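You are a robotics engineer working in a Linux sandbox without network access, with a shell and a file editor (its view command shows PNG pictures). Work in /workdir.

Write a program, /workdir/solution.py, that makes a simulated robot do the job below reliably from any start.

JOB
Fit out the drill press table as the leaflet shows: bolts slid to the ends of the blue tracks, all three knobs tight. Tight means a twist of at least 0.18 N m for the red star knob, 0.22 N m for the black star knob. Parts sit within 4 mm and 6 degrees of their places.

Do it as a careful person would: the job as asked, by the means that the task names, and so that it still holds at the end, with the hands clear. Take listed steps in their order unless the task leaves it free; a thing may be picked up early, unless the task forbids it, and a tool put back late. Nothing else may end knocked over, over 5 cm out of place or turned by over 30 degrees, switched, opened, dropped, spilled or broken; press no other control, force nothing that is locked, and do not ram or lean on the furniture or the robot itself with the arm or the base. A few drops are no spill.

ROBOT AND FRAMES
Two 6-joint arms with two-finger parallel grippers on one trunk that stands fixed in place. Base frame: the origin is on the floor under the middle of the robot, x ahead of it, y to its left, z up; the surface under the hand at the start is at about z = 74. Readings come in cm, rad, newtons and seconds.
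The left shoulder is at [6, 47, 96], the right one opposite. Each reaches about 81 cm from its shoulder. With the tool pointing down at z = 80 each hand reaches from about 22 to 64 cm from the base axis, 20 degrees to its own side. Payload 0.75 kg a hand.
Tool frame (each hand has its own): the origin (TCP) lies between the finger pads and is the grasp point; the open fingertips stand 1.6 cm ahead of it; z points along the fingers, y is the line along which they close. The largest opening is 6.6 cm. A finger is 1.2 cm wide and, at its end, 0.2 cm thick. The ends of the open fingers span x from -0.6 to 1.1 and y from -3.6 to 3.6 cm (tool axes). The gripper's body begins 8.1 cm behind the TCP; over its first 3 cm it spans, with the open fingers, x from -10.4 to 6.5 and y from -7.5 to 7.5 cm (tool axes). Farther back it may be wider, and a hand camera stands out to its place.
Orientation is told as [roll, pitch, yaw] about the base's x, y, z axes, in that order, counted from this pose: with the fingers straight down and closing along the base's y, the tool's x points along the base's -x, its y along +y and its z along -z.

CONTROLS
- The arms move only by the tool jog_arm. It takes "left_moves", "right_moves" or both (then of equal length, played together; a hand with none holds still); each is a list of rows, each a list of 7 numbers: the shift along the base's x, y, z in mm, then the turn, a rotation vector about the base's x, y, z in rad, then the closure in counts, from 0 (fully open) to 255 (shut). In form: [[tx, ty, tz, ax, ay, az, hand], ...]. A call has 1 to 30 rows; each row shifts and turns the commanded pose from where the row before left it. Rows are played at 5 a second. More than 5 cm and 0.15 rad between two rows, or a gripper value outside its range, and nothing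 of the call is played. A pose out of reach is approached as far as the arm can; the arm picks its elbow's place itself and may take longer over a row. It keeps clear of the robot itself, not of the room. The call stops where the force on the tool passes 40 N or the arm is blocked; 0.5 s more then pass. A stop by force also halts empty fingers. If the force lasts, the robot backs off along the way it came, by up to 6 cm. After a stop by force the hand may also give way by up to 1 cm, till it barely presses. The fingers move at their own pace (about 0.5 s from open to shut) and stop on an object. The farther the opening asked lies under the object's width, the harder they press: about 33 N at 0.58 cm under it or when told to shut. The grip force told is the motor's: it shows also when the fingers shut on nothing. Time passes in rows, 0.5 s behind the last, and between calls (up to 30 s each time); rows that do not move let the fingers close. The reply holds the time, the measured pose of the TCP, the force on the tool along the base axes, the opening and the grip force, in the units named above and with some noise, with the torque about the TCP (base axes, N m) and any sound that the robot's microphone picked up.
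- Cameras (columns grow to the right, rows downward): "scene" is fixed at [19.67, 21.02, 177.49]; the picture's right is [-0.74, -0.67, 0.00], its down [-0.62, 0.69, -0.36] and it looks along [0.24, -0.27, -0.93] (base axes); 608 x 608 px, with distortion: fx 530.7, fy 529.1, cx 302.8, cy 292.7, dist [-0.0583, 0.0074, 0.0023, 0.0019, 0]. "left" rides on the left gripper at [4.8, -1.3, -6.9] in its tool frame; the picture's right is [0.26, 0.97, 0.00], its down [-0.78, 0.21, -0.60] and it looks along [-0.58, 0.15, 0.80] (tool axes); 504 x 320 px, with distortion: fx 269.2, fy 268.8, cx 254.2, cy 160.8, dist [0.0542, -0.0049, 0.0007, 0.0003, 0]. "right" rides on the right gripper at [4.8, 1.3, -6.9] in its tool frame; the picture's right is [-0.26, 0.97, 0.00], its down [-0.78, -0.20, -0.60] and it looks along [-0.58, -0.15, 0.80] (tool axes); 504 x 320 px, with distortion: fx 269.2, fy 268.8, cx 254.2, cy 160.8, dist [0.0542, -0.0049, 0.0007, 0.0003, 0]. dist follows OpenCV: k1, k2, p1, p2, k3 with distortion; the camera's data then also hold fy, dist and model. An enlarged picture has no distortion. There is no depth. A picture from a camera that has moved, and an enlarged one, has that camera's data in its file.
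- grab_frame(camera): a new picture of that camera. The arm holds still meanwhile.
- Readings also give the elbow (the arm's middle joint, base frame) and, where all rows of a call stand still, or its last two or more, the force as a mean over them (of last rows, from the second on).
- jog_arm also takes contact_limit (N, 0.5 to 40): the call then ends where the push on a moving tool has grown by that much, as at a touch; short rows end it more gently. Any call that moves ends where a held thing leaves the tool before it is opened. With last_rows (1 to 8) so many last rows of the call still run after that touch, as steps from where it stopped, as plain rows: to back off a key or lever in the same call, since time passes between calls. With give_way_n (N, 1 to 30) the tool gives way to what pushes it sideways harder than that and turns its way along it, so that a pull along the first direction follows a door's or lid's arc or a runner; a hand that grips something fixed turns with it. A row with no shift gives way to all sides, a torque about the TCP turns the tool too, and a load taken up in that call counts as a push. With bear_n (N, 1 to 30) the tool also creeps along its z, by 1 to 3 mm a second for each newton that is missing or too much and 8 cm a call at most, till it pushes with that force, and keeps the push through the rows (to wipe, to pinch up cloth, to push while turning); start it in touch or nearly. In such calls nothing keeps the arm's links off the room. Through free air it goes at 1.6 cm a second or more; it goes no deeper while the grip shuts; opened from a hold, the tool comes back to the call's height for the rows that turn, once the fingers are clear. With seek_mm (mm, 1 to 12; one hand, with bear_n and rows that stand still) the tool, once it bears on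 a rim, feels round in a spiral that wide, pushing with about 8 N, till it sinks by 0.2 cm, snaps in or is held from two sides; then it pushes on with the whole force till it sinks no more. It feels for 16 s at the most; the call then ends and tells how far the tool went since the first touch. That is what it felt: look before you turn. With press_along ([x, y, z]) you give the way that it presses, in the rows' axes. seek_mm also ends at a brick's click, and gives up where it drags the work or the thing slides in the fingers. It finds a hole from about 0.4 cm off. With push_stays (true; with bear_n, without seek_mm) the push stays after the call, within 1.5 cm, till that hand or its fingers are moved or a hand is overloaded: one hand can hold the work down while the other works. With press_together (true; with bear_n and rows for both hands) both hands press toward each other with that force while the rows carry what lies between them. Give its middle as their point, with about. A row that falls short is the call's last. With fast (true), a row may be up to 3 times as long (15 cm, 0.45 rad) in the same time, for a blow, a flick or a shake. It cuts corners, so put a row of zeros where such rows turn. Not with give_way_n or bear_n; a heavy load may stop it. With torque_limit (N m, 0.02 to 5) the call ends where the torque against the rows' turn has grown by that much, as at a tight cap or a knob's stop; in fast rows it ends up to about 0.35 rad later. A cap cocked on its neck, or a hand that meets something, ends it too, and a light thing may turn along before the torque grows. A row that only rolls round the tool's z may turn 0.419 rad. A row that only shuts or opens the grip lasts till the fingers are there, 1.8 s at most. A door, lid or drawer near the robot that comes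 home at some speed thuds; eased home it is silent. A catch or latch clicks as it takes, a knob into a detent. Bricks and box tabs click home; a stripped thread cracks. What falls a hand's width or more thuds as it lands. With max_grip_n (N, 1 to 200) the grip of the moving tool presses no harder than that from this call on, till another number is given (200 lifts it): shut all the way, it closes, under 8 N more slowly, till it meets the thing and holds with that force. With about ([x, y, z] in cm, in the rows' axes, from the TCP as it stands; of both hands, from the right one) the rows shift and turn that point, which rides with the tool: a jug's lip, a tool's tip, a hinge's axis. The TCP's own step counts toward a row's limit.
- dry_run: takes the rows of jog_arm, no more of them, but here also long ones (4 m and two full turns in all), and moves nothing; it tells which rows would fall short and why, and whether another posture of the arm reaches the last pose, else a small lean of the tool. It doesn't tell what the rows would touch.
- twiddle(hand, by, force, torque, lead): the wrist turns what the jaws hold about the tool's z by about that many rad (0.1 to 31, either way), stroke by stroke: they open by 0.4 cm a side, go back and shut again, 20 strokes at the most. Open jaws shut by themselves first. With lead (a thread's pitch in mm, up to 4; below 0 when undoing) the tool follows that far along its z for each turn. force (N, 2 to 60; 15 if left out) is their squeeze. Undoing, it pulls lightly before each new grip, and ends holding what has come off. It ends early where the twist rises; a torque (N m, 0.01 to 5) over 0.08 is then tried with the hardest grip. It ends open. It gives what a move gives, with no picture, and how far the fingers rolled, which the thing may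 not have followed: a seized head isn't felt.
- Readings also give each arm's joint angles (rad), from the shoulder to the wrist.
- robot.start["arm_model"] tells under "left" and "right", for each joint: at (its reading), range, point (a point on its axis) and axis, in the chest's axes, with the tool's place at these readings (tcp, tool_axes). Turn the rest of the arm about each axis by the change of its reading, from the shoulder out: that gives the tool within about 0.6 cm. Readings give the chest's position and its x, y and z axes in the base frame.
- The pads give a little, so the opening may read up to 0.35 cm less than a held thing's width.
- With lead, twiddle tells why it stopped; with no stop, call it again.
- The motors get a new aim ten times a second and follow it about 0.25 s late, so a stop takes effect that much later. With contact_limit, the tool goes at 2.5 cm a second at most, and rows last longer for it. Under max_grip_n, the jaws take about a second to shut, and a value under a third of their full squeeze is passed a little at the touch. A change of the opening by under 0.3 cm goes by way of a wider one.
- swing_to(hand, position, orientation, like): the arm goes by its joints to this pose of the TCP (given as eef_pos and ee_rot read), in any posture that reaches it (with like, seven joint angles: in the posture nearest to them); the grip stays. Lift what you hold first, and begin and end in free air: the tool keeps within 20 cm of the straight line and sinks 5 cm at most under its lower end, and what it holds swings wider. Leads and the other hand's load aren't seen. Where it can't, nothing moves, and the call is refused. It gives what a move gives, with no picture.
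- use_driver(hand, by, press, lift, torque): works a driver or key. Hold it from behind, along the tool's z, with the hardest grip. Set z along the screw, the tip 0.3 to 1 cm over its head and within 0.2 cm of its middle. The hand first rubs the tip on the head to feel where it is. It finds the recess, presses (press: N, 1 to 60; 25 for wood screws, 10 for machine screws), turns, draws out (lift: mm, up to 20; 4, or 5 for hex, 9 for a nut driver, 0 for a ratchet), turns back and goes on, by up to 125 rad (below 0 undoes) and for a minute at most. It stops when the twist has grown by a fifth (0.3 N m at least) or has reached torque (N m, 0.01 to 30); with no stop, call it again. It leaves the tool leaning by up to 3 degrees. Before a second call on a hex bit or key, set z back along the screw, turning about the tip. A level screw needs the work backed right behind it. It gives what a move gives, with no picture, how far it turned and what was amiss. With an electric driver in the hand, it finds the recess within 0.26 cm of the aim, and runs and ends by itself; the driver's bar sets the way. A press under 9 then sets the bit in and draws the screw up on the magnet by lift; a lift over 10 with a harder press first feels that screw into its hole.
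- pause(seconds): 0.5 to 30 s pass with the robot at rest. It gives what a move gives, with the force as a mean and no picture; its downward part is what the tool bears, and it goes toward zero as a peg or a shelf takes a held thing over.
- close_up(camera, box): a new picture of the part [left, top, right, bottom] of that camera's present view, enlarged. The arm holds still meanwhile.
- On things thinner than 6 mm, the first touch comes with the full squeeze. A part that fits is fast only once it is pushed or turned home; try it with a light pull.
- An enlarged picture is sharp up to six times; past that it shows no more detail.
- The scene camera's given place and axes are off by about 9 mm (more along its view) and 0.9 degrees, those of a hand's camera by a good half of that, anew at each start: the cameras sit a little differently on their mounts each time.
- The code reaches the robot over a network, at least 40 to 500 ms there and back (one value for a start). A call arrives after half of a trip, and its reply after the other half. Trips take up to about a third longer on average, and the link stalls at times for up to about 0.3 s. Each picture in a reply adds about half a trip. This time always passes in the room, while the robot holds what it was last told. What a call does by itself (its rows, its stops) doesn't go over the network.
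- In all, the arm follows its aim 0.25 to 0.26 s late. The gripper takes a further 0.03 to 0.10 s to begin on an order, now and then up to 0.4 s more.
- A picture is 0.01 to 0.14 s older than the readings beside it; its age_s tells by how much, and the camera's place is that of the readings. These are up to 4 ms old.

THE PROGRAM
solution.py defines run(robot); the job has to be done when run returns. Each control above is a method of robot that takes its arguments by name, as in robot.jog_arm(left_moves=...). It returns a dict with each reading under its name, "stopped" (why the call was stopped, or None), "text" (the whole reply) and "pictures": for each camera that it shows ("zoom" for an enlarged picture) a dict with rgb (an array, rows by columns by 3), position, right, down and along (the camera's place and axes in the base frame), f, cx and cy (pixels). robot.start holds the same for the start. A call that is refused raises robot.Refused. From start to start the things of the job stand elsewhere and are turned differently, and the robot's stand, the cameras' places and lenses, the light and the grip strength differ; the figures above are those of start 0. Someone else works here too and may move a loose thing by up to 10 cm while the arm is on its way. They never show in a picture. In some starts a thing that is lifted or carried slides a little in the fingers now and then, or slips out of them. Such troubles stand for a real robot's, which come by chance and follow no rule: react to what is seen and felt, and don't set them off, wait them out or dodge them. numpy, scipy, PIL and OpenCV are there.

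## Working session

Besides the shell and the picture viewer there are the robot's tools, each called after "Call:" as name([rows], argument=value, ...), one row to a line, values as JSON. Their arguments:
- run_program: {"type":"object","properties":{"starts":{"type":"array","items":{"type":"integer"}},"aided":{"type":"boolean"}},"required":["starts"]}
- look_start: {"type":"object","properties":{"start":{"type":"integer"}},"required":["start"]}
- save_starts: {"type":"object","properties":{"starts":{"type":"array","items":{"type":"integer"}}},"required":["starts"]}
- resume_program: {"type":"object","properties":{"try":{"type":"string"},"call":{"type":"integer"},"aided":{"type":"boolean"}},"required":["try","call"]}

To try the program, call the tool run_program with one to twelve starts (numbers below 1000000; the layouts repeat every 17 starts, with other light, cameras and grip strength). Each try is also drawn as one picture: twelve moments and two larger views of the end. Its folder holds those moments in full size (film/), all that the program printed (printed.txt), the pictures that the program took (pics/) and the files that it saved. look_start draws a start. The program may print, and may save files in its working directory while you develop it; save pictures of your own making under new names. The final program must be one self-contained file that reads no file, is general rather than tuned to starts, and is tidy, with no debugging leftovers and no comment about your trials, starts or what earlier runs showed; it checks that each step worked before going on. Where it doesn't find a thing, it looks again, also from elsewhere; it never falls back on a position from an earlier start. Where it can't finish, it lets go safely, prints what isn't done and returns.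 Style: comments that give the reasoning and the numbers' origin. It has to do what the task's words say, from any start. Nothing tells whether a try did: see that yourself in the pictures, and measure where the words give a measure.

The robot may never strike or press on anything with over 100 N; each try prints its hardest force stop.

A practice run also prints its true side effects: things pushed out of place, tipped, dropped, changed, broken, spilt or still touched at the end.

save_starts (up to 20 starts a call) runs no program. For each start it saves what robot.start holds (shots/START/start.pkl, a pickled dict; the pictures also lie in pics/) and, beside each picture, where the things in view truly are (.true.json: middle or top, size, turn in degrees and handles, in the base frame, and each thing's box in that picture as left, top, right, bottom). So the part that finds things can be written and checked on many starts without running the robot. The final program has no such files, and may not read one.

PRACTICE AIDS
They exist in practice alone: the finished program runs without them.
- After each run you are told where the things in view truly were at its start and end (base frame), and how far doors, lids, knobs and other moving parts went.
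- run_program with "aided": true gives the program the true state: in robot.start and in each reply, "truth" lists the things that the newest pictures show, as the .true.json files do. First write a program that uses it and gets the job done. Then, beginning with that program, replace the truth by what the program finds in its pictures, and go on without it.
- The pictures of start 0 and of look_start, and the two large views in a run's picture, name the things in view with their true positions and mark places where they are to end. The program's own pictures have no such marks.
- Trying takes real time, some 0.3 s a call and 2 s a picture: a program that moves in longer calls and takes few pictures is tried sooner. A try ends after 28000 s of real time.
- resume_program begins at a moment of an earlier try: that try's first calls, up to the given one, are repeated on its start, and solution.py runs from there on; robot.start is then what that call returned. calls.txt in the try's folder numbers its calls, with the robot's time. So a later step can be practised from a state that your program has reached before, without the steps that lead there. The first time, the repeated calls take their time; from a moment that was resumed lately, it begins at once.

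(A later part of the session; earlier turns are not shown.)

```bash
cd /workdir; cat src/d_edges.py src/e_belief.py src/g_search.py
```

```text
# ---------------------------------------------------------------- pictures

def colour_of(rgb):
    logs = np.log(np.maximum(rgb, 0) + 6)  # the 6 tames the grain in the blacks
    return np.stack([logs.mean(-1), logs[..., 0] - logs[..., 1],
                     logs[..., 2] - logs[..., 1]], -1)


class Picture:
    """A picture with its lens. The camera's axes are right, down and along."""

    def __init__(self, data, camera):
        self.camera, self.rgb = camera, np.asarray(data["rgb"], np.float32)
        self.size = np.array(self.rgb.shape[1::-1])
        self.f = np.array([data["f"], data.get("fy", data["f"])])
        self.centre = np.array([data["cx"], data["cy"]])
        self.dist = data.get("dist", [0] * 5)
        self.read = pose(squared([data[k] for k in ("right", "down", "along")]),
                         data["position"])
        self.covered = np.zeros((1, 1), bool)  # a coarse mask of what stands before the lens

    def project(self, points):
        """Pixels of points in the camera's axes; far outside where not in view."""
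        z = np.maximum(points[..., 2], 0.5)
        x, y = (np.clip(points[..., i] / z, -1.6, 1.6) for i in (0, 1))
        k1, k2, p1, p2 = self.dist[:4]
        r = x * x + y * y
        gain = 1 + k1 * r + k2 * r * r
        pixels = self.centre + self.f * np.stack(
            [x * gain + 2 * p1 * x * y + p2 * (r + 2 * x * x),
             y * gain + 2 * p2 * x * y + p1 * (r + 2 * y * y)], -1)
        return np.where(points[..., 2:] > 0.5, pixels, -1e4)

    def shows(self, pixels, border=0):
        return ((pixels >= border) & (pixels <= self.size - 1 - border)).all(-1)

    def cover(self, things):
        """Mark the pixels that these things hide, and a margin for their models' errors."""
        pixels = (np.indices((63, 40)).T.reshape(-1, 2) + 0.5) * self.size / (63, 40)
        rays = np.c_[(pixels - self.centre) / self.f, np.ones(len(pixels))]
        rays[:, :2] -= (self.project(rays) - pixels) / self.f  # undoes the distortion
        depth = render(staged(things, self.camera), rays)[0].reshape(40, 63)
        self.covered = ndimage.binary_dilation(depth < FAR, iterations=2)

    def clear(self, pixels):
        cells = np.clip(pixels / self.size, 0, 0.999)[..., ::-1] * self.covered.shape
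        return self.shows(pixels) & ~self.covered[tuple(np.moveaxis(cells.astype(int), -1, 0))]

    def sample(self, pixels):
        pixels = pixels.astype(np.float32)
        return cv2.remap(self.rgb, pixels[..., 0], pixels[..., 1], cv2.INTER_CUBIC,
                         borderMode=cv2.BORDER_REPLICATE)


def staged(things, camera, x=None):
    """A scene for a camera: each known thing's shape, its pose in the camera and its up."""
    back = inv(camera.pose(x))
    return [(t.shape, back @ t.pose(x), t.pose(x)[2, :3]) for t in things if t.known]


def render(scene, rays):
    """Depth and expected colour along rays."""
    depth, colour = np.full(len(rays), FAR), np.tile(PALETTE[0], (len(rays), 1))
    for shape, T, up in scene:
        d, paint, normal = shape.cast(inv(T)[:3, 3], rays @ T[:3, :3])
        hit = d < depth
        depth[hit], colour[hit] = d[hit], PALETTE[paint[hit]]
        colour[hit, 0] += SHADE[paint[hit]] * (np.maximum(normal[hit] @ up, 0) - 1)
    return depth, colour


def likeliest(score, covariance, count):
    """The step that scores best for its likelihood, by draws that close in on it."""
    draws, best = np.random.default_rng(0), np.zeros(6)
    root = np.linalg.cholesky(covariance + 1e-12 * np.eye(6))
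    for size in (1.0, 0.5, 0.25, 0.12):
        tried = np.r_[[best], best + size * draws.normal(size=(count, 6))]
        best = tried[(score(tried @ root.T, size) - 0.003 * (tried ** 2).sum(1)).argmax()]
    return root @ best


class Patch:
    """The colours that a shape and its surroundings should show, at points strewn over it."""

    WEIGHT = np.array([1, 2.5, 2.5])  # hue counts for more: shadows leave it alone

    def __init__(self, picture, shape, T, scene):
        self.picture, self.T = picture, T
        border = np.array([1, 1, 0]) * (0.5 + 0.1 * shape.radius)
        seen = apply(T, np.random.default_rng(0).uniform(
            shape.low - border, shape.high + border, (500, 3)))
        rays = seen / np.maximum(seen[:, 2:], 0.5)
        depth = shape.cast(inv(T)[:3, 3], rays @ T[:3, :3])[0][:, None]
        self.points = apply(inv(T), np.where(depth < FAR, rays * depth, seen))
        self.colours = render(scene, rays)[1][:, :3] * self.WEIGHT

    def likeness(self, steps, size=None):
        """How the picture correlates with them after each step; less if little is in view."""
        moved = self.points @ Rotation.from_rotvec(steps[:, 3:]).as_matrix().transpose(0, 2, 1)
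        pixels = self.picture.project(apply(self.T, moved + steps[:, None, :3]))
        clear = self.picture.clear(pixels)[..., None]
        a, b = ((c - (c * clear).sum(1, keepdims=True) / (clear.sum(1, keepdims=True) + 1e-6))
                * clear for c in (colour_of(self.picture.sample(pixels)) * self.WEIGHT,
                                  self.colours))
        return ((a * b).sum((1, 2)) / np.sqrt((a * a).sum((1, 2)) * (b * b).sum((1, 2)) + 1e-6)
                * np.minimum(1, clear.mean((1, 2)) / 0.4))


class Edges:
    """Points on those edges of a shape that should show, and where they do show."""

    SPACING = 5  # pixels between points; each is averaged over as many
    FLANK = 2.5  # pixels from an edge at which its two colours are read

    def __init__(self, picture, shape, T, scene):
        self.picture = picture
        outlines = [(s, line) for s in shape.solids if s.sharp for line in s.edges(inv(T)[:3, 3])]
        points, along, lines = self.strew(outlines, T)
        seen = apply(T, points)
        pixels = picture.project(seen)
        along = unit(picture.project(apply(T, points + 0.01 * along)) - pixels)
        across = np.c_[-along[:, 1], along[:, 0]]
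        rays = np.concatenate([seen / seen[:, 2:] + np.c_[across * s / picture.f, 0 * lines]
                               for s in (-self.FLANK, -0.5, 0.5, self.FLANK)])
        depth, colour = render(scene, rays)
        gap = depth.reshape(4, -1)[1:3] - seen[:, 2]
        far_a, a, b, far_b = colour.reshape(4, -1, 4)
        # Kept: not hidden, with a contrast, and with no other edge close beside it.
        keep = ((gap.min(0) > -0.3) & (gap.min(0) < 0.3) & (abs(b - a).max(1) > 0.17)
                & (abs(far_a - a).max(1) < 0.2) & (abs(far_b - b).max(1) < 0.2))
        self.points, self.lines, self.pixels = points[keep], lines[keep], pixels[keep]
        self.across, self.depth = across[keep], seen[keep, 2]
        self.contrast = (b - a)[keep, :3]
        self.stray = np.hypot(a[keep, 3], b[keep, 3])
        self.telling = np.array([s.telling for s, _ in outlines])[self.lines]

    def strew(self, outlines, T):
        picture, found = self.picture, [np.zeros((0, 7))]
        for number, (_, line) in enumerate(outlines):
            if len(line) == 2:  # in pieces, since one end may lie far out of view
                line = np.linspace(*line, 25)
            pixels = picture.project(apply(T, line))
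            inside = picture.shows(pixels, -150)
            run = np.r_[0, np.cumsum(norm(np.diff(pixels, axis=0)) * inside[1:] * inside[:-1])]
            count = int(run[-1] / self.SPACING + 0.5)
            if count:
                at = (np.arange(count) + 0.5) * run[-1] / count
                i = np.searchsorted(run, at) - 1
                piece = line[i + 1] - line[i]
                found.append(np.c_[line[i] + piece * ((at - run[i]) / np.diff(run)[i])[:, None],
                                   unit(piece), np.full(count, number)])
        found = np.concatenate(found)
        found = found[picture.shows(picture.project(apply(T, found[:, :3])), 5)]
        return found[:, :3], found[:, 3:6], found[:, 6].astype(int)

    def slopes(self, T):
        """Pixels across each edge for a small step of the shape, in its own axes."""
        seen = apply(T, self.points)
        g = self.across * self.picture.f / seen[:, 2:]
        g = np.c_[g, -(g * seen[:, :2]).sum(1) / seen[:, 2]] @ T[:3, :3]
        return np.c_[g, np.cross(self.points, g)]

    def moved(self, T):
        """Pixels by which each point has moved across its edge with the shape at T."""
        return ((self.picture.project(apply(T, self.points)) - self.pixels) * self.across).sum(1)

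    def scan(self, reach):
        """Score the steps in colour within reach pixels of each point, by half pixels."""
        flank = int(2 * self.FLANK)
        s = np.arange(-2 * reach - flank, 2 * reach + flank + 1) / 2
        line = self.pixels[:, None] + self.across[:, None] * s[:, None]
        along = self.across[:, None, ::-1] * (1, -1)
        rgb = sum(self.picture.sample(line + k * along) for k in range(-2, 3)) / 5
        steep = ndimage.convolve1d(norm(np.gradient(rgb, axis=1)), [0.25, 0.5, 0.25], axis=1)
        before, here, after = (steep[:, flank + k:len(s) - flank + k] for k in (-1, 0, 1))
        a, b = rgb[:, :-2 * flank], rgb[:, 2 * flank:]
        found, wanted = colour_of(b) - colour_of(a), self.contrast[:, None]
        # Shade gathers in slots and at a thing's foot. It deepens a step and washes out its hue.
        deeper = np.maximum(0, (found[..., 0] - wanted[..., 0]) * np.sign(wanted[..., 0]))
        hue = (0.05 + 0.25 * abs(wanted[..., 1:]).max(-1) + self.stray[:, None] ** 3 / 2
               + 0.1 * deeper)
        spread = np.stack([self.stray[:, None] + 0.25 * abs(wanted[..., 0]) + 0.6 * deeper,
                           hue, hue], -1)
        agrees = np.where(self.stray[:, None] < 1,  # at a mirror, any step will do
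                          (found * Patch.WEIGHT * unit(wanted * Patch.WEIGHT)).sum(-1),
                          norm(found * Patch.WEIGHT))
        crisp = here / (norm(b - a) + 10)  # a shadow's border is soft, an edge is not
        self.score = (np.exp(-0.5 * (((found - wanted) / spread) ** 2).sum(-1))
                      * np.clip(agrees / 0.3, 0, 1) * np.clip(crisp / 0.1, 0, 1) ** 2
                      * (here >= before) * (here > after) * (here > 1.5))
        self.offsets = s[flank:-flank] + 0.25 * (before - after) / np.minimum(
            before - 2 * here + after, -1e-6)
        self.reach = reach

    def vote(self, slopes, covariance):
        """The offsets of the likely pose that most points agree on."""
        def votes(steps, size):
            slack = max(3.0, 0.6 * size * self.reach)
            score = ndimage.gaussian_filter1d(ndimage.maximum_filter1d(
                self.score ** 0.5, int(slack), axis=1), slack / 3, axis=1)
            at = np.rint(2 * (steps @ slopes.T + self.reach)).astype(int)
            return (score[np.arange(len(slopes)), np.clip(at, 0, 4 * self.reach)]
                    * (abs(at - 2 * self.reach) <= 2 * self.reach)).mean(1)
        return slopes @ likeliest(votes, covariance, 600)

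    def pick(self, expected, width):
        """The best step near the expected offsets, and whether there is one."""
        grid = np.arange(-2 * self.reach, 2 * self.reach + 1) / 2
        score = self.score * np.exp(-0.5 * ((grid - expected[:, None]) / width) ** 2)
        return self.offsets[np.arange(len(score)), score.argmax(1)], score.max(1) > 0.08


# ---------------------------------------------------------------- belief

class Belief:
    """A Kalman filter over the corrections to all poses and calibrations."""

    def __init__(self):
        self.x, self.P = np.zeros(0), np.zeros((0, 0))

    def add(self, spread):
        slots = len(self.x) + np.arange(len(spread))
        self.x, self.P = np.pad(self.x, (0, len(slots))), np.pad(self.P, (0, len(slots)))
        self.reset(slots, spread)
        return slots

    def reset(self, slots, spread):
        self.x[slots] = self.P[slots] = self.P[:, slots] = 0
        self.P[slots, slots] = np.square(spread)

    def fade(self, slots, kept, noise):
        self.x[slots] *= kept
        self.P[slots] *= kept
        self.P[:, slots] *= kept
        self.P[np.ix_(slots, slots)] += noise

    def derivative(self, function, x, slots):
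        """How a pose steps, in its own axes, with each correction."""
        back, result = inv(function(x)), np.zeros((6, len(x)))
        for i in set(slots):
            T = back @ function(x + 1e-4 * (np.arange(len(x)) == i))
            result[:, i] = np.r_[T[:3, 3], T[2, 1], T[0, 2], T[1, 0]] / 1e-4
        return result

    def updated(self, x, H, misses, weights):
        """The belief after measurements that were linearised at x."""
        A = H.T @ (H * weights[:, None])
        P = np.linalg.solve(np.eye(len(x)) + self.P @ A, self.P)
        return self.x + P @ (H.T @ (weights * misses) + A @ (x - self.x)), (P + P.T) / 2


class Frame:
    """Something with an uncertain pose, in the room or riding on a parent."""

    def __init__(self, belief, base=np.eye(4), spread=np.zeros(6), parent=None):
        self.belief, self.own = belief, belief.add(np.zeros(6))
        self.put(base, spread, parent)

    def put(self, base, spread, parent=None):
        self.base, self.parent = base, parent
        self.belief.reset(self.own, spread)

    def loosen(self, spread, frame=None):
        """Allow for a slip, given along and about its own axes or those of a pose."""
        T = np.eye(4) if frame is None else inv(self.pose()) @ frame
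        R = T[:3, :3]
        root = np.block([[R, np.cross(T[:3, 3], R.T).T], [0 * R, R]]) * spread
        self.belief.fade(self.own, 1.0, root @ root.T)

    def slots(self):
        return np.r_[self.own, self.parent.slots()] if self.parent else self.own

    def local(self, x=None):
        return self.base @ step((self.belief.x if x is None else x)[self.own])

    def pose(self, x=None):
        return self.parent.pose(x) @ self.local(x) if self.parent else self.local(x)


class Thing(Frame):
    """A part of the job. Until it has been found, its place is not known."""

    def __init__(self, belief, name, shape):
        super().__init__(belief)
        self.name, self.shape, self.known = name, shape, False
        self.least = 0.37  # the share of its edges below which it counts as gone
        self.doubted = False  # it was let go of or missed, and has not been seen since

    def put(self, base, spread, parent=None):
        super().put(base, spread, parent)
        self.known = True

    def resting(self, slack):
        """The spread of a pose that may be off by slack cm, but lies flat on its support."""
        return slack * np.array([1, 1, 0.005, 0.0005, 0.0005, min(0.2, 1 / self.shape.radius)])

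    def moves(self):
        """The spreads of its pose if it has stayed put, and if it has been nudged."""
        return self.resting(0.04), self.resting(0.8)

    def supports(self):
        """What it rides on, down to the thing on the bench or the arm."""
        below = self.parent.supports() if isinstance(self.parent, Thing) else []
        return [self.parent, *below] if self.parent else []


def sight(picture, thing, T):
    """Take in that a search found the thing at T, to about 6 mm across the line of sight."""
    belief, camera = thing.belief, picture.camera
    D = belief.derivative(lambda x: inv(camera.pose(x)) @ thing.pose(x), belief.x,
                          np.r_[thing.slots(), camera.slots()])
    miss = step_of(inv(thing.pose()) @ T)
    ray = unit(apply(inv(thing.pose()), camera.pose()[:3, 3]))
    across = np.eye(3) - np.outer(ray, ray)
    belief.x, belief.P = belief.updated(
        belief.x, np.r_[across @ D[:3], D[5:]],
        np.r_[across @ miss[:3], wrap(miss[5], thing.shape.period)],
        1 / np.array([0.6, 0.6, 0.6, 0.8 / thing.shape.radius]) ** 2)


def align(picture, thing, others):
    """Fit a thing to a picture; the belief is left as it is.

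    Returns the share of the expected edge points that were found, or None if
    too little of the thing is in view to tell, and the belief after the fit.
    """
    belief, camera = thing.belief, picture.camera
    slots = np.r_[thing.slots(), camera.slots()]
    things = [thing] + [t for t in others if t is not thing]

    def in_camera(x):
        return inv(camera.pose(x)) @ thing.pose(x)

    def by_edges(x, P):
        for attempt in range(4):
            T = in_camera(x)
            edges = Edges(picture, thing.shape, T, staged(things, camera, x))
            if len(edges.points) < 10:
                return None, x, P
            D, slopes = belief.derivative(in_camera, x, slots), edges.slopes(T)
            covariance = D @ P @ D.T
            doubt = np.sqrt(((slopes @ covariance) * slopes).sum(1).max())
            edges.scan(int(np.clip(3 * doubt, 6 if attempt == 1 else 3, 60)))
            expected = edges.vote(slopes, covariance) if doubt > 1.5 else np.zeros(len(slopes))
            width = (2.0 + 0.05 * edges.reach, 3.0, 1.5, 1.5)[attempt]
            offsets, found = edges.pick(expected, width)
            # An edge is located to 0.25 px and modelled to 0.12 mm. Its points share
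            # these errors, so a whole edge counts as no more than four points.
            sigma = np.hypot(0.25, 0.012 * picture.f[0] / edges.depth)
            count = np.bincount(edges.lines, found)[edges.lines]
            weights = found * np.minimum(1, 4 / (count + 1e-6)) / sigma ** 2
            misses, off = offsets, offsets - expected
            for scale in (width, width / 2, 0, 0):
                robust = 1 / (1 + (off / np.maximum(scale, 2 * sigma)) ** 2)
                x, P = belief.updated(x, slopes @ D, misses, weights * robust)
                misses = off = offsets - edges.moved(in_camera(x))
            if attempt and abs(offsets - misses).max() < 1:
                break
        # Long edges count less in the share, so that a part slid along them is noticed.
        found &= abs(misses) < 0.5 + 2.5 * sigma
        share = np.average(found, weights=np.bincount(edges.lines)[edges.lines] ** -0.5)
        if edges.telling.sum() > 7:
            # Where there is only wood, its grain passes for a third of these points.
            share = min(share, max(0.01, 1.5 * found[edges.telling].mean() - 0.5))
        return share, x, P

    x, P = belief.x, belief.P
    D = belief.derivative(in_camera, x, slots)
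    covariance = D @ P @ D.T + 1e-12 * np.eye(6)
    doubt = np.sqrt(np.diag(covariance) @ np.repeat([0.5, 0.5 * thing.shape.radius ** 2], 3))
    near = 0.05 + 0.025 * thing.shape.radius
    if doubt < 2 * near:
        return by_edges(x, P)
    # Edges are easily mistaken for each other from far off. So the colours lead the way too.
    patch = Patch(picture, thing.shape, in_camera(x),
                  staged([t for t in things if t is thing or t.name != "fingers"], camera))
    jump = P @ D.T @ np.linalg.solve(covariance, likeliest(patch.likeness, covariance, 400))
    led = by_edges(x + jump, P * (near / doubt) ** 2)
    return led if (led[0] or 0) > 0.8 else max(led, by_edges(x, P), key=lambda fit: fit[0] or 0)

# ---------------------------------------------------------------- search

class Survey:
    """One picture, laid flat on a grid over the bench, to find things anywhere in it."""

    PITCH = 0.5
    GRID = grid(np.arange(12, 92, PITCH), np.arange(-75, 80, PITCH))

    def __init__(self, picture):
        self.picture, self.layers = picture, {}
        self.back = inv(picture.camera.pose())
        # The mat is the commonest colour in the middle of the bench. Its brightness
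        # is followed from place to place, as the light falls off.
        colour, seen = self.layer(0)
        middle = seen & (abs(self.GRID[..., 0] - 45) < 20) & (abs(self.GRID[..., 1]) < 55)
        sample = colour[middle & (colour[..., 1] < 0.1)][::7]
        if len(sample) < 50:
            raise Failed("the picture does not show the bench")
        guesses = sample[::len(sample) // 50]
        near = (abs(sample - guesses[:, None]) < (0.2, 0.04, 0.04)).all(-1)
        self.mat = sample[near[near.sum(1).argmax()]].mean(0)
        self.bare = seen & (abs(colour - self.mat) < (0.6, 0.08, 0.08)).all(-1)
        self.light = (ndimage.gaussian_filter((colour[..., 0] - self.mat[0]) * self.bare, 12)
                      / (ndimage.gaussian_filter(self.bare * 1.0, 12) + 0.02))

    def layer(self, height):
        """The colours over the grid at this height, and where the picture shows them."""
        if height not in self.layers:
            pixels = self.picture.project(apply(self.back, self.GRID + (BENCH + height) * UP))
            self.layers[height] = colour_of(self.picture.sample(pixels)), self.picture.clear(pixels)
        return self.layers[height]

    def likeness(self, paint, height):
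        colour, seen = self.layer(height)
        off = colour - self.mat - PALETTE[paint, :3]
        off[..., 0] -= self.light
        hue = 0.06 + 0.25 * abs(PALETTE[paint, 1:3]).max()
        return np.where(seen, 1 / (1 + ((off / (1.3 * PALETTE[paint, 3], hue, hue)) ** 2).sum(-1)
                                   ** 2 / 4), 0.2).astype(np.float32)

    def candidates(self, shape, floor=0.0, count=4):
        """Likely poses of a shape: its colours from above, with other colours around."""
        points, paints, border = shape.from_above(min(0.5, shape.radius / 8), 1.2)
        away, nearest = cKDTree(points[:, :2]).query(border[:, :2])
        border[:, 2] = points[nearest, 2]
        # Only the foot of a tall thing counts, as the rest may reach out of the picture.
        low = points[:, 2] < 4
        points, paints, border = points[low], paints[low], border[low[nearest] & (away > 0.6)]
        groups = [(p, points[paints == p], min(1, 8 * (paints == p).mean())) for p in set(paints)]
        groups += [(np.bincount(paints).argmax(), border, -1), (PAINT["bench"], border, 0.6)]
        draws, probes, maps = np.random.default_rng(0), [], {}
        pad = int((shape.radius + 3) / self.PITCH)
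        for paint, places, weight in groups:
            places = draws.permutation(places)[:int(60 * abs(weight)) + 1]
            for place in places:
                key = paint, round(floor + place[2])
                if key not in maps:
                    maps[key] = np.pad(self.likeness(*key), pad)
                probes.append((maps[key], place, np.float32(weight / len(places))))
        rows, columns = self.GRID.shape[:2]
        best, yaws = np.full((rows, columns), -FAR), np.zeros((rows, columns))
        for yaw in np.arange(0, shape.period, 0.7 / shape.radius / (1 + (shape.radius < 3))):
            score, R = np.zeros((rows, columns), np.float32), turn(UP * yaw)
            for likeness, place, weight in probes:
                i, j = pad + np.rint((R @ place)[:2] / self.PITCH).astype(int)
                score += weight * likeness[i:i + rows, j:j + columns]
            yaws[score > best], best = yaw, np.maximum(best, score)
        peaks = np.argwhere((best == ndimage.maximum_filter(best, 9)) & (best > 0.45))
        return [level(*self.GRID[i, j, :2], BENCH + floor, yaws[i, j])
                for i, j in sorted(peaks, key=lambda peak: -best[tuple(peak)])[:count]]

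    def bench(self):
        """The outline of the bench: the hull of the largest stretch of bare mat."""
        labels = ndimage.label(ndimage.binary_opening(self.bare, iterations=2))[0]
        largest = labels == np.bincount(labels.ravel())[1:].argmax() + 1
        places = self.GRID[largest]
        return places[ConvexHull(places[:, :2]).vertices] + BENCH * UP
```

```bash
cd /workdir; cat src/f_arm.py src/j_plan.py
```

```text
# ---------------------------------------------------------------- arms

JOINTS = [0, 1, 3, 4, 5, 6]  # the readings' third joint is a fixed one
TICK = 2 * np.pi / 4096  # the step in which the joint readings change
OPENING = 6.6
# How far a joint's command must lead before the joint follows, and how far
# gravity offsets that band, as measured in moves back and forth. The shoulder's
# figures grow with its load; these hold with the hand 50 cm out.
FRICTION = np.array([2.3, 19, 7.5, 3, 4, 3.5]) * 1e-3
SAG = np.array([0, -25, -6.5, 0, 0, 0]) * 1e-3
# The wrist stays this far inside its full reach. Closer to it, the elbow's
# friction alone can read as the 40 N that stop the arm.
STRETCH = 2.0


def off_platform(T):
    """The room between the hand and the robot's own platform, as dry_run outlines it."""
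    body = T[..., :3, 3] - 8 * T[..., :3, 2]
    return body[..., 0] + 0.5 * body[..., 2] - 3 * abs(T[..., 0, 1]) - 64.9


class Chain:
    """The arm's nominal kinematics, from the model that the robot gives."""

    def __init__(self, model, chest):
        self.points = apply(chest, np.array(model["point"])[JOINTS])
        self.tool = chest @ pose(squared(model["tool_axes"]), model["tcp"])
        self.shoulder, elbow, wrist = self.points[[1, 2, 4]]
        # The arms mirror each other. Counting some joints backwards makes them alike.
        axes = unit(np.array(model["axis"])[JOINTS] @ chest[:3, :3].T)
        self.signs = np.sign([axes[0, 2], 1, 1, axes[3] @ (wrist - elbow),
                              1, axes[5] @ self.tool[:3, 2]])
        self.axes, self.at = self.signs[:, None] * axes, self.signs * np.array(model["at"])[JOINTS]
        self.upper, self.fore = norm(elbow - self.shoulder), norm(wrist - elbow)
        self.hand = norm(self.tool[:3, 3] - wrist)
        self.zero = self.at[:3] - self.reach_out(wrist)

    def forward(self, q):
        """The tool's pose, and its Jacobian in the base's axes."""
        T, axes, points = np.eye(4), np.zeros((6, 3)), np.zeros((6, 3))
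        for i, (axis, point) in enumerate(zip(self.axes, self.points)):
            axes[i], points[i] = T[:3, :3] @ axis, apply(T, point)
            R = turn(axis * (q[i] - self.at[i]))
            T = T @ pose(R, point - R @ point)
        T = T @ self.tool
        return T, np.c_[np.cross(axes, T[:3, 3] - points), axes].T

    def reach_out(self, wrist):
        """Waist, shoulder and elbow for a wrist point, by the law of cosines."""
        d = wrist - self.shoulder
        out, far = norm(d[:2]), norm(d)
        upper = np.arctan2(d[2], out) + np.arccos(np.clip(
            (self.upper ** 2 + far ** 2 - self.fore ** 2) / (2 * self.upper * far), -1, 1))
        fore = np.arctan2(d[2] - self.upper * np.sin(upper), out - self.upper * np.cos(upper))
        return np.array([np.arctan2(d[1], d[0]), -upper, upper - fore])

    def spare(self, T):
        """How much farther out the wrist could go, for each of the tool poses T."""
        wrist = T[..., :3, 3] - self.hand * T[..., :3, 2]
        return self.upper + self.fore - norm(wrist - self.shoulder)

    def strain(self, T, margin=0.0):
        """A cost for each tool pose: for lean, stretch and twist; endless where out of reach."""
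        along, spare = T[..., :3, 2], self.spare(T)
        out = T[..., :3, 3] - self.hand * along - self.shoulder
        far, out = norm(out), unit(out)
        side = unit(np.cross(UP, out))
        drop = np.arccos(np.clip((self.fore ** 2 + far ** 2 - self.upper ** 2)
                                 / (2 * self.fore * far), -1, 1))[..., None]
        fore = out * np.cos(drop) - np.cross(out, side) * np.sin(drop)
        bend = np.arccos(np.clip((fore * along).sum(-1), -1, 1))
        roll = np.arctan2((along * side).sum(-1), (along * np.cross(side, fore)).sum(-1))
        # The cosine of the last joint's angle: 1 with the camera on the shoulder's side.
        facing = (T[..., :3, 1] * unit(np.cross(fore, along))).sum(-1)
        cost = (6 * (1 + along[..., 2]) + 0.12 * np.maximum(0, 4.3 + margin - spare)
                + 0.1 * (1 - facing) ** 2 + 0.1 * roll ** 2 + np.maximum(0, 0.7 - bend))
        # The wrist is singular with the tool along the forearm; the rest are the joints' ends.
        return np.where((spare > STRETCH + margin) & (off_platform(T) > margin) & (far > 20)
                        & (bend > 0.35) & (bend < 2.0) & (abs(roll) < 1.8)
                        & (facing > 0.03 * margin - 0.977), cost, np.inf)

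    def inverse(self, T):
        along = T[:3, 2]
        q = np.r_[self.zero + self.reach_out(T[:3, 3] - self.hand * along), 0, 0, 0]
        fore, pitch = self.forward(q)[1][3:, 3:5].T
        q[3] = np.arctan2(along @ pitch, along @ np.cross(pitch, fore))
        q[4] = np.arccos(along @ fore)
        now, J = self.forward(q)
        q[5] = turn_of(T[:3, :3] @ now[:3, :3].T) @ J[3:, 5]
        for _ in range(2):  # Newton steps take out the rounding in the model
            now, J = self.forward(q)
            miss = np.r_[T[:3, 3] - now[:3, 3], turn_of(T[:3, :3] @ now[:3, :3].T)]
            q += np.clip(np.linalg.lstsq(J, miss, rcond=None)[0], -0.05, 0.05)
        return q


class Arm(Frame):
    """One arm. As a frame it is the tool's true pose: the readings, corrected."""

    # What the offsets leave unexplained; it changes over some 10 cm of travel.
    UNEXPLAINED = np.array([0.05, 0.05, 0.04, 0.0015, 0.0015, 0.0015])

    def __init__(self, robot, belief, side):
        super().__init__(belief, spread=self.UNEXPLAINED)
        self.robot, self.side, start = robot, side, robot.start
        self.chain = Chain(start["arm_model"][side],
                           pose(squared(start["chest axes"]), start["chest position"]))
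        # The task's "some millimetres and 2 to 6 degrees" lie mostly in the wrist.
        self.offsets = belief.add([0.015, 0.012, 0.015, 0.05, 0.05, 0.05])
        self.footing = belief.add([0.2, 0.2, 0.2, 0.004, 0.004, 0.0])
        self.q = self.chain.signs * np.array(start[side + "_joint angles"])[JOINTS]
        self.held, self.closure, self.parked = None, 0, False
        self.jaws = Thing(belief, "fingers", jaws_shape(OPENING))
        self.jaws.put(np.eye(4), np.zeros(6), self)
        self.note(start)
        self.command = self.goal = self.q  # the last move's, in joint angles
        self.way = np.zeros(6)  # in which each joint last went: -1, 0 or 1
        self.trim, self.trials = np.zeros(6), 0  # learnt for the commands, from so many glides
        self.view = Picture(start["pictures"][side], None)
        self.mount = inv(self.chain.forward(self.q)[0]) @ self.view.read
        self.camera = Frame(belief, self.mount, [0.38, 0.3, 0.6, 0.005, 0.005, 0.005], self)

    # ---- where it is

    def slots(self):
        return np.r_[self.own, self.offsets, self.footing]

    def stand(self, x):
        return shift(*self.chain.shoulder) @ step(x[self.footing]) @ shift(*-self.chain.shoulder)

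    def pose(self, x=None, q=None):
        x, q = self.belief.x if x is None else x, self.q if q is None else q
        return self.stand(x) @ self.chain.forward(q + x[self.offsets])[0] @ self.local(x)

    def joints_for(self, T):
        """The readings at which the tool truly is at T."""
        x = self.belief.x
        return self.chain.inverse(inv(self.stand(x)) @ T @ inv(self.local())) - x[self.offsets]

    def bearing(self, place):
        return np.arctan2(*(place - self.chain.shoulder)[1::-1])

    def drawn_in(self, T, spare=STRETCH):
        """T, moved towards the shoulder as far as it takes to be in reach."""
        inward = unit((self.chain.shoulder - T[:3, 3]) * (1, 1, 0))
        tried = spread_over(T, np.outer(np.arange(0, 30, 0.2), inward))
        return tried[(self.chain.spare(tried) > spare).argmax()]

    def moved_to(self, read):
        q = self.chain.inverse(read)
        change, self.q = abs(q - self.q), q
        kept = np.exp(-(change @ [6, 6, 3, 2, 2, 2]))
        T, J = self.chain.forward(q)
        J = np.r_[T[:3, :3].T @ J[:3], T[:3, :3].T @ J[3:]]
        rounding = J * np.where(change > TICK / 2, TICK / 3, TICK / 8)
        self.belief.fade(self.own, kept, (1 - kept ** 2) * np.diag(self.UNEXPLAINED ** 2)
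                         + rounding @ rounding.T)

    def note(self, reply):
        self.reply, self.gap = reply, reply[self.side + "_finger_gap"]
        self.moved_to(pose(Rotation.from_euler("xyz", reply[self.side + "_ee_rot"]).as_matrix()
                           @ DOWN, reply[self.side + "_eef_pos"]))
        self.jaws.shape = jaws_shape(round(self.gap, 2))

    def picture(self, point=None, size=None):
        """A new picture; with a point, an enlargement of size cm around it."""
        if point is None:
            data = self.robot.grab_frame(camera=self.side)["pictures"][self.side]
        else:
            data = enlarge(self.robot, self.side, self.view,
                           apply(inv(self.camera.pose()), point), size)
        picture = Picture(data, self.camera)
        self.moved_to(picture.read @ inv(self.mount))
        picture.cover([self.jaws])
        return picture

    # ---- how it moves

    def send(self, control, command, **details):
        """Call a control that ends at this joint command. False if the robot cut it short."""
        self.note(control(**details))
        stopped, self.command = self.reply["stopped"], command
        if stopped:  # the robot then takes a pose near the one it reads as its command
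            self.command, self.goal, self.way = self.q, self.q, np.zeros(6)
        if self.held and self.gap < 0.3 * self.held.width:
            part, self.held = self.held, None
            part.put_back()
            raise Lost(part)
        return not stopped

    def play(self, commands, **options):
        """Send joint commands, one to a row."""
        poses = [self.chain.forward(q)[0] for q in [self.command, *commands]]
        rows = [[*(10 * (b[:3, 3] - a[:3, 3])).tolist(),
                 *turn_of(b[:3, :3] @ a[:3, :3].T).tolist(), self.closure]
                for a, b in zip(poses, poses[1:])]
        return all(self.send(self.robot.jog_arm, commands[:i + 30][-1], **options,
                             **{self.side + "_moves": rows[i:i + 30]})
                   for i in range(0, len(rows), 30))

    def anchor(self, q):
        """Set the command anew, for readings q close by. Rows are relative, so it drifts."""
        self.way, self.trim, self.trials = np.zeros(6), np.zeros(6), 0
        command = q + self.lead(q)
        T = self.chain.forward(command)[0]
        with contextlib.suppress(self.robot.Refused):  # the old command will do
            self.send(self.robot.swing_to, command, hand=self.side, position=T[:3, 3].tolist(),
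                      orientation=Rotation.from_matrix(T[:3, :3] @ DOWN).as_euler("xyz").tolist(),
                      like=np.insert(self.chain.signs * command, 2, 0).tolist())

    def between(self, a, b, stride):
        """Joint commands from a to b, within jog_arm's limits of 5 cm and 0.15 rad."""
        poses = [self.chain.forward(q)[0] for q in np.linspace(a, b, 9)]
        size = np.array([step_of(inv(s) @ t) for s, t in zip(poses, poses[1:])])
        count = 8 * max(norm(size[:, :3]).max() / stride, norm(size[:, 3:]).max() / 0.135)
        return list(np.linspace(a, b, int(count) + 2)[1:])

    def lead(self, q):
        """How far the commands must lead the readings q, for the way that each joint goes."""
        load = np.ones(6)
        load[1] = norm((self.chain.forward(q)[0][:3, 3] - self.chain.shoulder)[:2]) / 50
        return self.trim + load * (SAG + self.way * FRICTION)

    def follow(self, goals, stride=4.0, onward=False, **options):
        """Go through these readings: from where the arm is, or onward from its last goal."""
        commands, here, self.goal = [self.command], self.goal if onward else self.q, goals[-1]
        for goal in goals:
            moving, before = abs(goal - here) > TICK, self.way
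            self.way = np.where(moving, np.sign(goal - here), before)
            if (self.way != before)[:3].any() and abs(goal - here).max() < 0.2:
                commands += self.between(commands[-1], here + self.lead(here), 4.5)  # the slack
            commands += self.between(commands[-1], goal + self.lead(goal), stride)
            here = np.where(moving, goal, here)
        return self.play(commands[1:] + commands[-1:], **options)  # and a row to come to rest

    def relax(self):
        """Stop pushing, so that the hand does not spring away when it lets go."""
        self.way = np.zeros(6)
        self.follow([self.q])

    def miss(self, T, point):
        """How far a point of the tool has still to go, and the tool to turn, to get to T."""
        now = self.pose()
        return np.r_[apply(T, point) - apply(now, point), turn_of(T[:3, :3] @ now[:3, :3].T)]

    def glide(self, T, point, beyond=0.0, back=UP):
        """Bring a point of the tool down to its place at T, and so many cm of height beyond it.

        It comes from the direction back. A joint that hardly moves stops anywhere
        within its friction, some millimetres off. So the hand rocks over the point
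        on its last 1.6 cm: with all joints sliding, the point strays by only 0.7 mm.
        """
        place = apply(T, point)
        out = unit((place - self.chain.shoulder) * (1, 1, 0))
        rock = 0.017 * out + 0.006 * np.cross(UP, out)  # per cm: two slips of waist and elbow
        poses = [self.drawn_in(pose(turn(rock * h), place + h * back) @ shift(*-place) @ T)
                 for h in np.linspace(1.6, -beyond, int(5.5 + beyond / 0.4))]
        return self.follow(self.line(poses[0]) + [self.joints_for(X) for X in poses], 1.5)

    def settle(self, T, point, tolerance=0.07, tries=2, back=UP):
        """Glide to T through free air, and trim the commands by the mean of what they miss."""
        for _ in range(tries):
            if not self.glide(T, point, back=back):
                break
            self.trials = min(self.trials + 1, 3)
            self.trim = np.clip(self.trim + (self.goal - self.q) / (self.trials + 0.15),
                                -0.035, 0.035)
            if (abs(self.miss(T, point)[:3]) < tolerance).all():
                break

    def line(self, T, start=None, pitch=2.0):
        """Readings along the straight way to T, every pitch cm."""
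        start = self.pose() if start is None else start
        move, swing = T[:3, 3] - start[:3, 3], turn_of(T[:3, :3] @ start[:3, :3].T)
        count = int(max(norm(move) / pitch, norm(swing) / 0.1)) + 1
        return [self.joints_for(self.drawn_in(
                    pose(turn(swing * s) @ start[:3, :3], start[:3, 3] + move * s)))
                for s in np.arange(1, count + 1) / count]

    def proceed(self, T, pitch=0.8):
        """Go on to T from the last goal, not from where the arm lags, so no joint turns back."""
        return self.follow(self.line(T, self.pose(q=self.goal), pitch), pitch, onward=True)

    def roll(self, by, pace=0.4):
        """Turn the last joint alone, by pace rad to a row, and stand still for two rows."""
        share = np.r_[np.linspace(0, 1, int(abs(by) / pace) + 2)[1:], 1, 1]
        return self.play(list(self.command + np.outer(share, by * np.eye(6)[5])))

    def twist(self):
        """The torque against a clockwise turn of the fingers, as the motors tell it."""
        return -np.dot(self.reply[self.side + "_torque"], self.chain.forward(self.q)[0][:3, 2])

    def sees(self, T, point):
        """Whether a point would show well inside the picture with the tool at T."""
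        return self.view.shows(self.view.project(apply(inv(T @ self.camera.local()), point)), 50)

    def grip(self, gap):
        """Open or shut to this gap; the fingers stop on what is between them."""
        self.closure = float(np.clip(255 * (1 - gap / OPENING), 0, 255))
        self.play([self.command] * 4, max_grip_n=200)


def pointing(place, heading, tilt):
    """A tool pose that leans by tilt about its closing axis, pointing out along heading."""
    return pose(turn(UP * heading) @ turn([0, -tilt, 0]) @ DOWN, place)


def enlarge(robot, name, view, point, size):
    """A close-up, size cm high, of a point in the camera's axes; sharp up to six times."""
    half = view.size / 2 * np.clip(size * view.f[1] / point[2] / view.size[1], 1 / 6, 1)
    middle = np.clip(view.project(point), half, view.size - half)
    box = np.rint(np.r_[middle - half, middle + half]).astype(int).tolist()
    return robot.close_up(camera=name, box=box)["pictures"]["zoom"]




# ---------------------------------------------------------------- planning

FOOTPRINT = rectangle(-14, 14, -9.5, 9.5)
# Before each track's mouth, a bolt and the fingers on it need a lane.
LANES = [rectangle(x - 2.5, x + 2.5, TRACK_MOUTH - 4.5, TRACK_MOUTH) for x in (-TRACK_X, TRACK_X)]


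def outside(points, box):
    """The level distance of points from a rectangle that lies along their axes."""
    return norm(np.maximum(0, np.maximum(box[0] - points[..., :2], points[..., :2] - box[2])))


class Planner(Handler):
    """Decides where the table goes, and where parts are set down on their way."""

    STRIDE = 1.5  # cm between the table's possible places

    def bench_room(self, points):
        """How far points lie inside the bench's edge."""
        return inset(points, apply(self.camera.pose(), self.outline))

    def seating(self, part, tables, margin=0.7):
        """The strain at a part's seat, for each pose of the table: by arm, pose, turn and grip."""
        seat = part.entrance or part.seat
        local = seat.on_table() @ shift(z=seat.entry)
        cost = self.holding(part, (tables @ local)[:, None] @ part.turns, seat.upright, margin)
        if part.entrance:  # a bolt comes from 1.5 cm before it, and goes 3.5 cm in with this grip
            before, inside, home = (
                self.holding(part, (tables @ X)[:, None] @ part.turns, False, margin)
                for X in (local @ shift(y=-1.5), local @ shift(y=3.5), part.seat.on_table()))
            cost = np.maximum(before, inside) + 0.5 * home.min((0, 2, 3), keepdims=True)
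        return cost

    def effort(self, part, tables, margin):
        """The strain of fitting a part, for each pose of the table: at once, and by a detour."""
        seating = self.seating(part, tables, margin).min(2)
        picking = self.holding(part, part.pose())
        return ((seating + picking[:, None]).min((0, 2)),
                seating.min((0, 2)) + min(picking.min(), 9) + part.detour)

    def spots(self, part, reserved):
        """Poses at which a part can be set down, on the bench or on the table's front strip."""
        table, radius = self.table.pose(), part.shape.radius
        local = grid(np.arange(-70, 70, 2.0), np.arange(-70.8, 70, 2.0)).reshape(-1, 3)
        on_table = outside(local, FOOTPRINT) == 0
        local[on_table, 2] = TABLE_TOP
        places = apply(table, local)
        near = (self.bench_room(places) > 2) & (places[:, 0] < 60) & (abs(places[:, 1]) < 55)
        foot = part.shape.top[::len(part.shape.top) // 40] * (1, 1, 0)
        points, found = np.r_[self.obstacles(part), reserved], []
        trees = [cKDTree(points[points[:, 2] > BENCH + z, :2]) for z in (0, TABLE_TOP + 0.2)]
        for yaw in np.arange(0, 6.2, np.pi / 6):
            feet = local[:, None] + apply(level(0, 0, 0, yaw), foot)
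            strip = outside(feet, rectangle(-8.3, 8.3, -9.0, -4.6)).max(1) == 0
            for tree, fit in zip(trees, (near & ~on_table, strip)):
                room = apply(table, feet[fit])
                free = ((tree.query(room[..., :2])[0].min(1) > 3.5 - 0.1 * radius)
                        & (on_table[fit] | (self.bench_room(room).min(1) > 2)))
                found += list(spread_over(table @ level(0, 0, 0, yaw),
                                          places[fit][free] - table[:3, 3]))
        return np.array(found).reshape(-1, 4, 4)

    def detours(self, part, way):
        """Spots clear of the table's way, and the strain of going by each to the part's seat."""
        ground = np.concatenate([grid(*(np.linspace(*box[[0, 2], i], 15) for i in (0, 1)))
                                 for box in (FOOTPRINT, *LANES)]).reshape(-1, 3)
        table = self.table.pose()
        spots = self.spots(part, (apply(table, ground + UP) + way[:, None]).reshape(-1, 3))
        if way.any():  # on the table, it would be where the hand has to pull
            spots = spots[spots[:, 2, 3] < BENCH + 1]
        seating = self.seating(part, spread_over(table, way[-1:])).min(2)
        holding = self.holding(part, spots, margin=1.4)
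        onward = np.minimum((holding + seating).min((0, 2)), holding.min((0, 2)) + 6)
        far = norm(spots[:, :2, 3] - part.pose()[:2, 3])
        return spots, holding + (onward + 0.005 * far)[:, None]

    def route(self):
        """The best way to slide the table, as level shifts, and the parts that lie in that way."""
        T, stride = self.table.pose(), self.STRIDE
        cells = grid(np.arange(-19, 8), np.arange(-26, 27))
        shifts, here = stride * cells, (19, 26)
        moved = norm(shifts) > 0

        def distance(thing, boxes):
            points = apply(inv(T), apply(thing.pose(), thing.shape.top))
            points = points[thing.shape.top[:, 2] < 6]
            return np.array([np.min([outside(points - s @ T[:3, :3], box) for box in boxes])
                             for s in shifts.reshape(-1, 3)]).reshape(moved.shape)

        # What a place costs. One that is still to be reached needs 1 cm more of room.
        corners = apply(T, np.c_[FOOTPRINT, np.zeros(4)])
        over = np.maximum(0, -self.bench_room(corners + shifts[:, :, None]).min(-1))
        cost = np.where(over < 4.5 - moved, 0.4 * over, np.inf) + 0.7 * moved
        things = [t for t in self.things if t.known and t.parent is None and t is not self.table]
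        prices = np.array([t.detour if isinstance(t, Part) else 1e3 for t in things])
        room = np.array([distance(t, [FOOTPRINT]) for t in things])
        wanted = np.minimum(np.where(prices < 1e3, 3.0, 2.0), room[:, here[0], here[1]] - 0.3)
        touched = room < wanted[:, None, None]
        blocking = np.array([distance(t, LANES) <= 0.7 * moved for t in things])
        cost[(touched | blocking)[prices == 1e3].any(0)] = np.inf
        possible = np.isfinite(cost)
        for part in self.parts:
            for fresh, margin in ((possible & moved, 1.6), (possible & ~moved, 0.8)):
                cost[fresh] += np.minimum(*self.effort(part, spread_over(T, shifts[fresh]), margin))
            possible = np.isfinite(cost)

        # What the way there costs: straight, or with one corner, and best with the table gripped.
        pulling = self.holding(self.table, spread_over(T, shifts.reshape(-1, 3)))
        gripped = np.isfinite(pulling.min((0, 2))).reshape(moved.shape)
        best, result = 1e3, None
        for i, j in np.argwhere(possible):
            end = shifts[i, j]
            for via in (end / 2, *(axis * (end @ axis) for axis in (*np.eye(3)[:2], *T.T[:2, :3]))):
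                length = norm(via) + norm(end - via)
                way = np.r_[np.linspace(0 * via, via, int(norm(via)) + 2),
                            np.linspace(via, end, int(norm(end - via)) + 2)[1:]]
                at = tuple(np.clip(np.rint(way[:, :2] / stride).astype(int) + here, 0,
                                   np.array(moved.shape) - 1).T)
                hit = touched[:, at[0], at[1]].any(1) | blocking[:, i, j]
                total = cost[i, j] + prices @ hit + 0.03 * length + 0.5 * (~gripped[at]).sum()
                if total < best and (not length or gripped[i, j] and over[at].max() < 4.5):
                    best, result = total, (way, [t for t, h in zip(things, hit) if h])
        if result is None:
            raise Failed("there is no place for the table where the hands reach all its seats")
        return result
```

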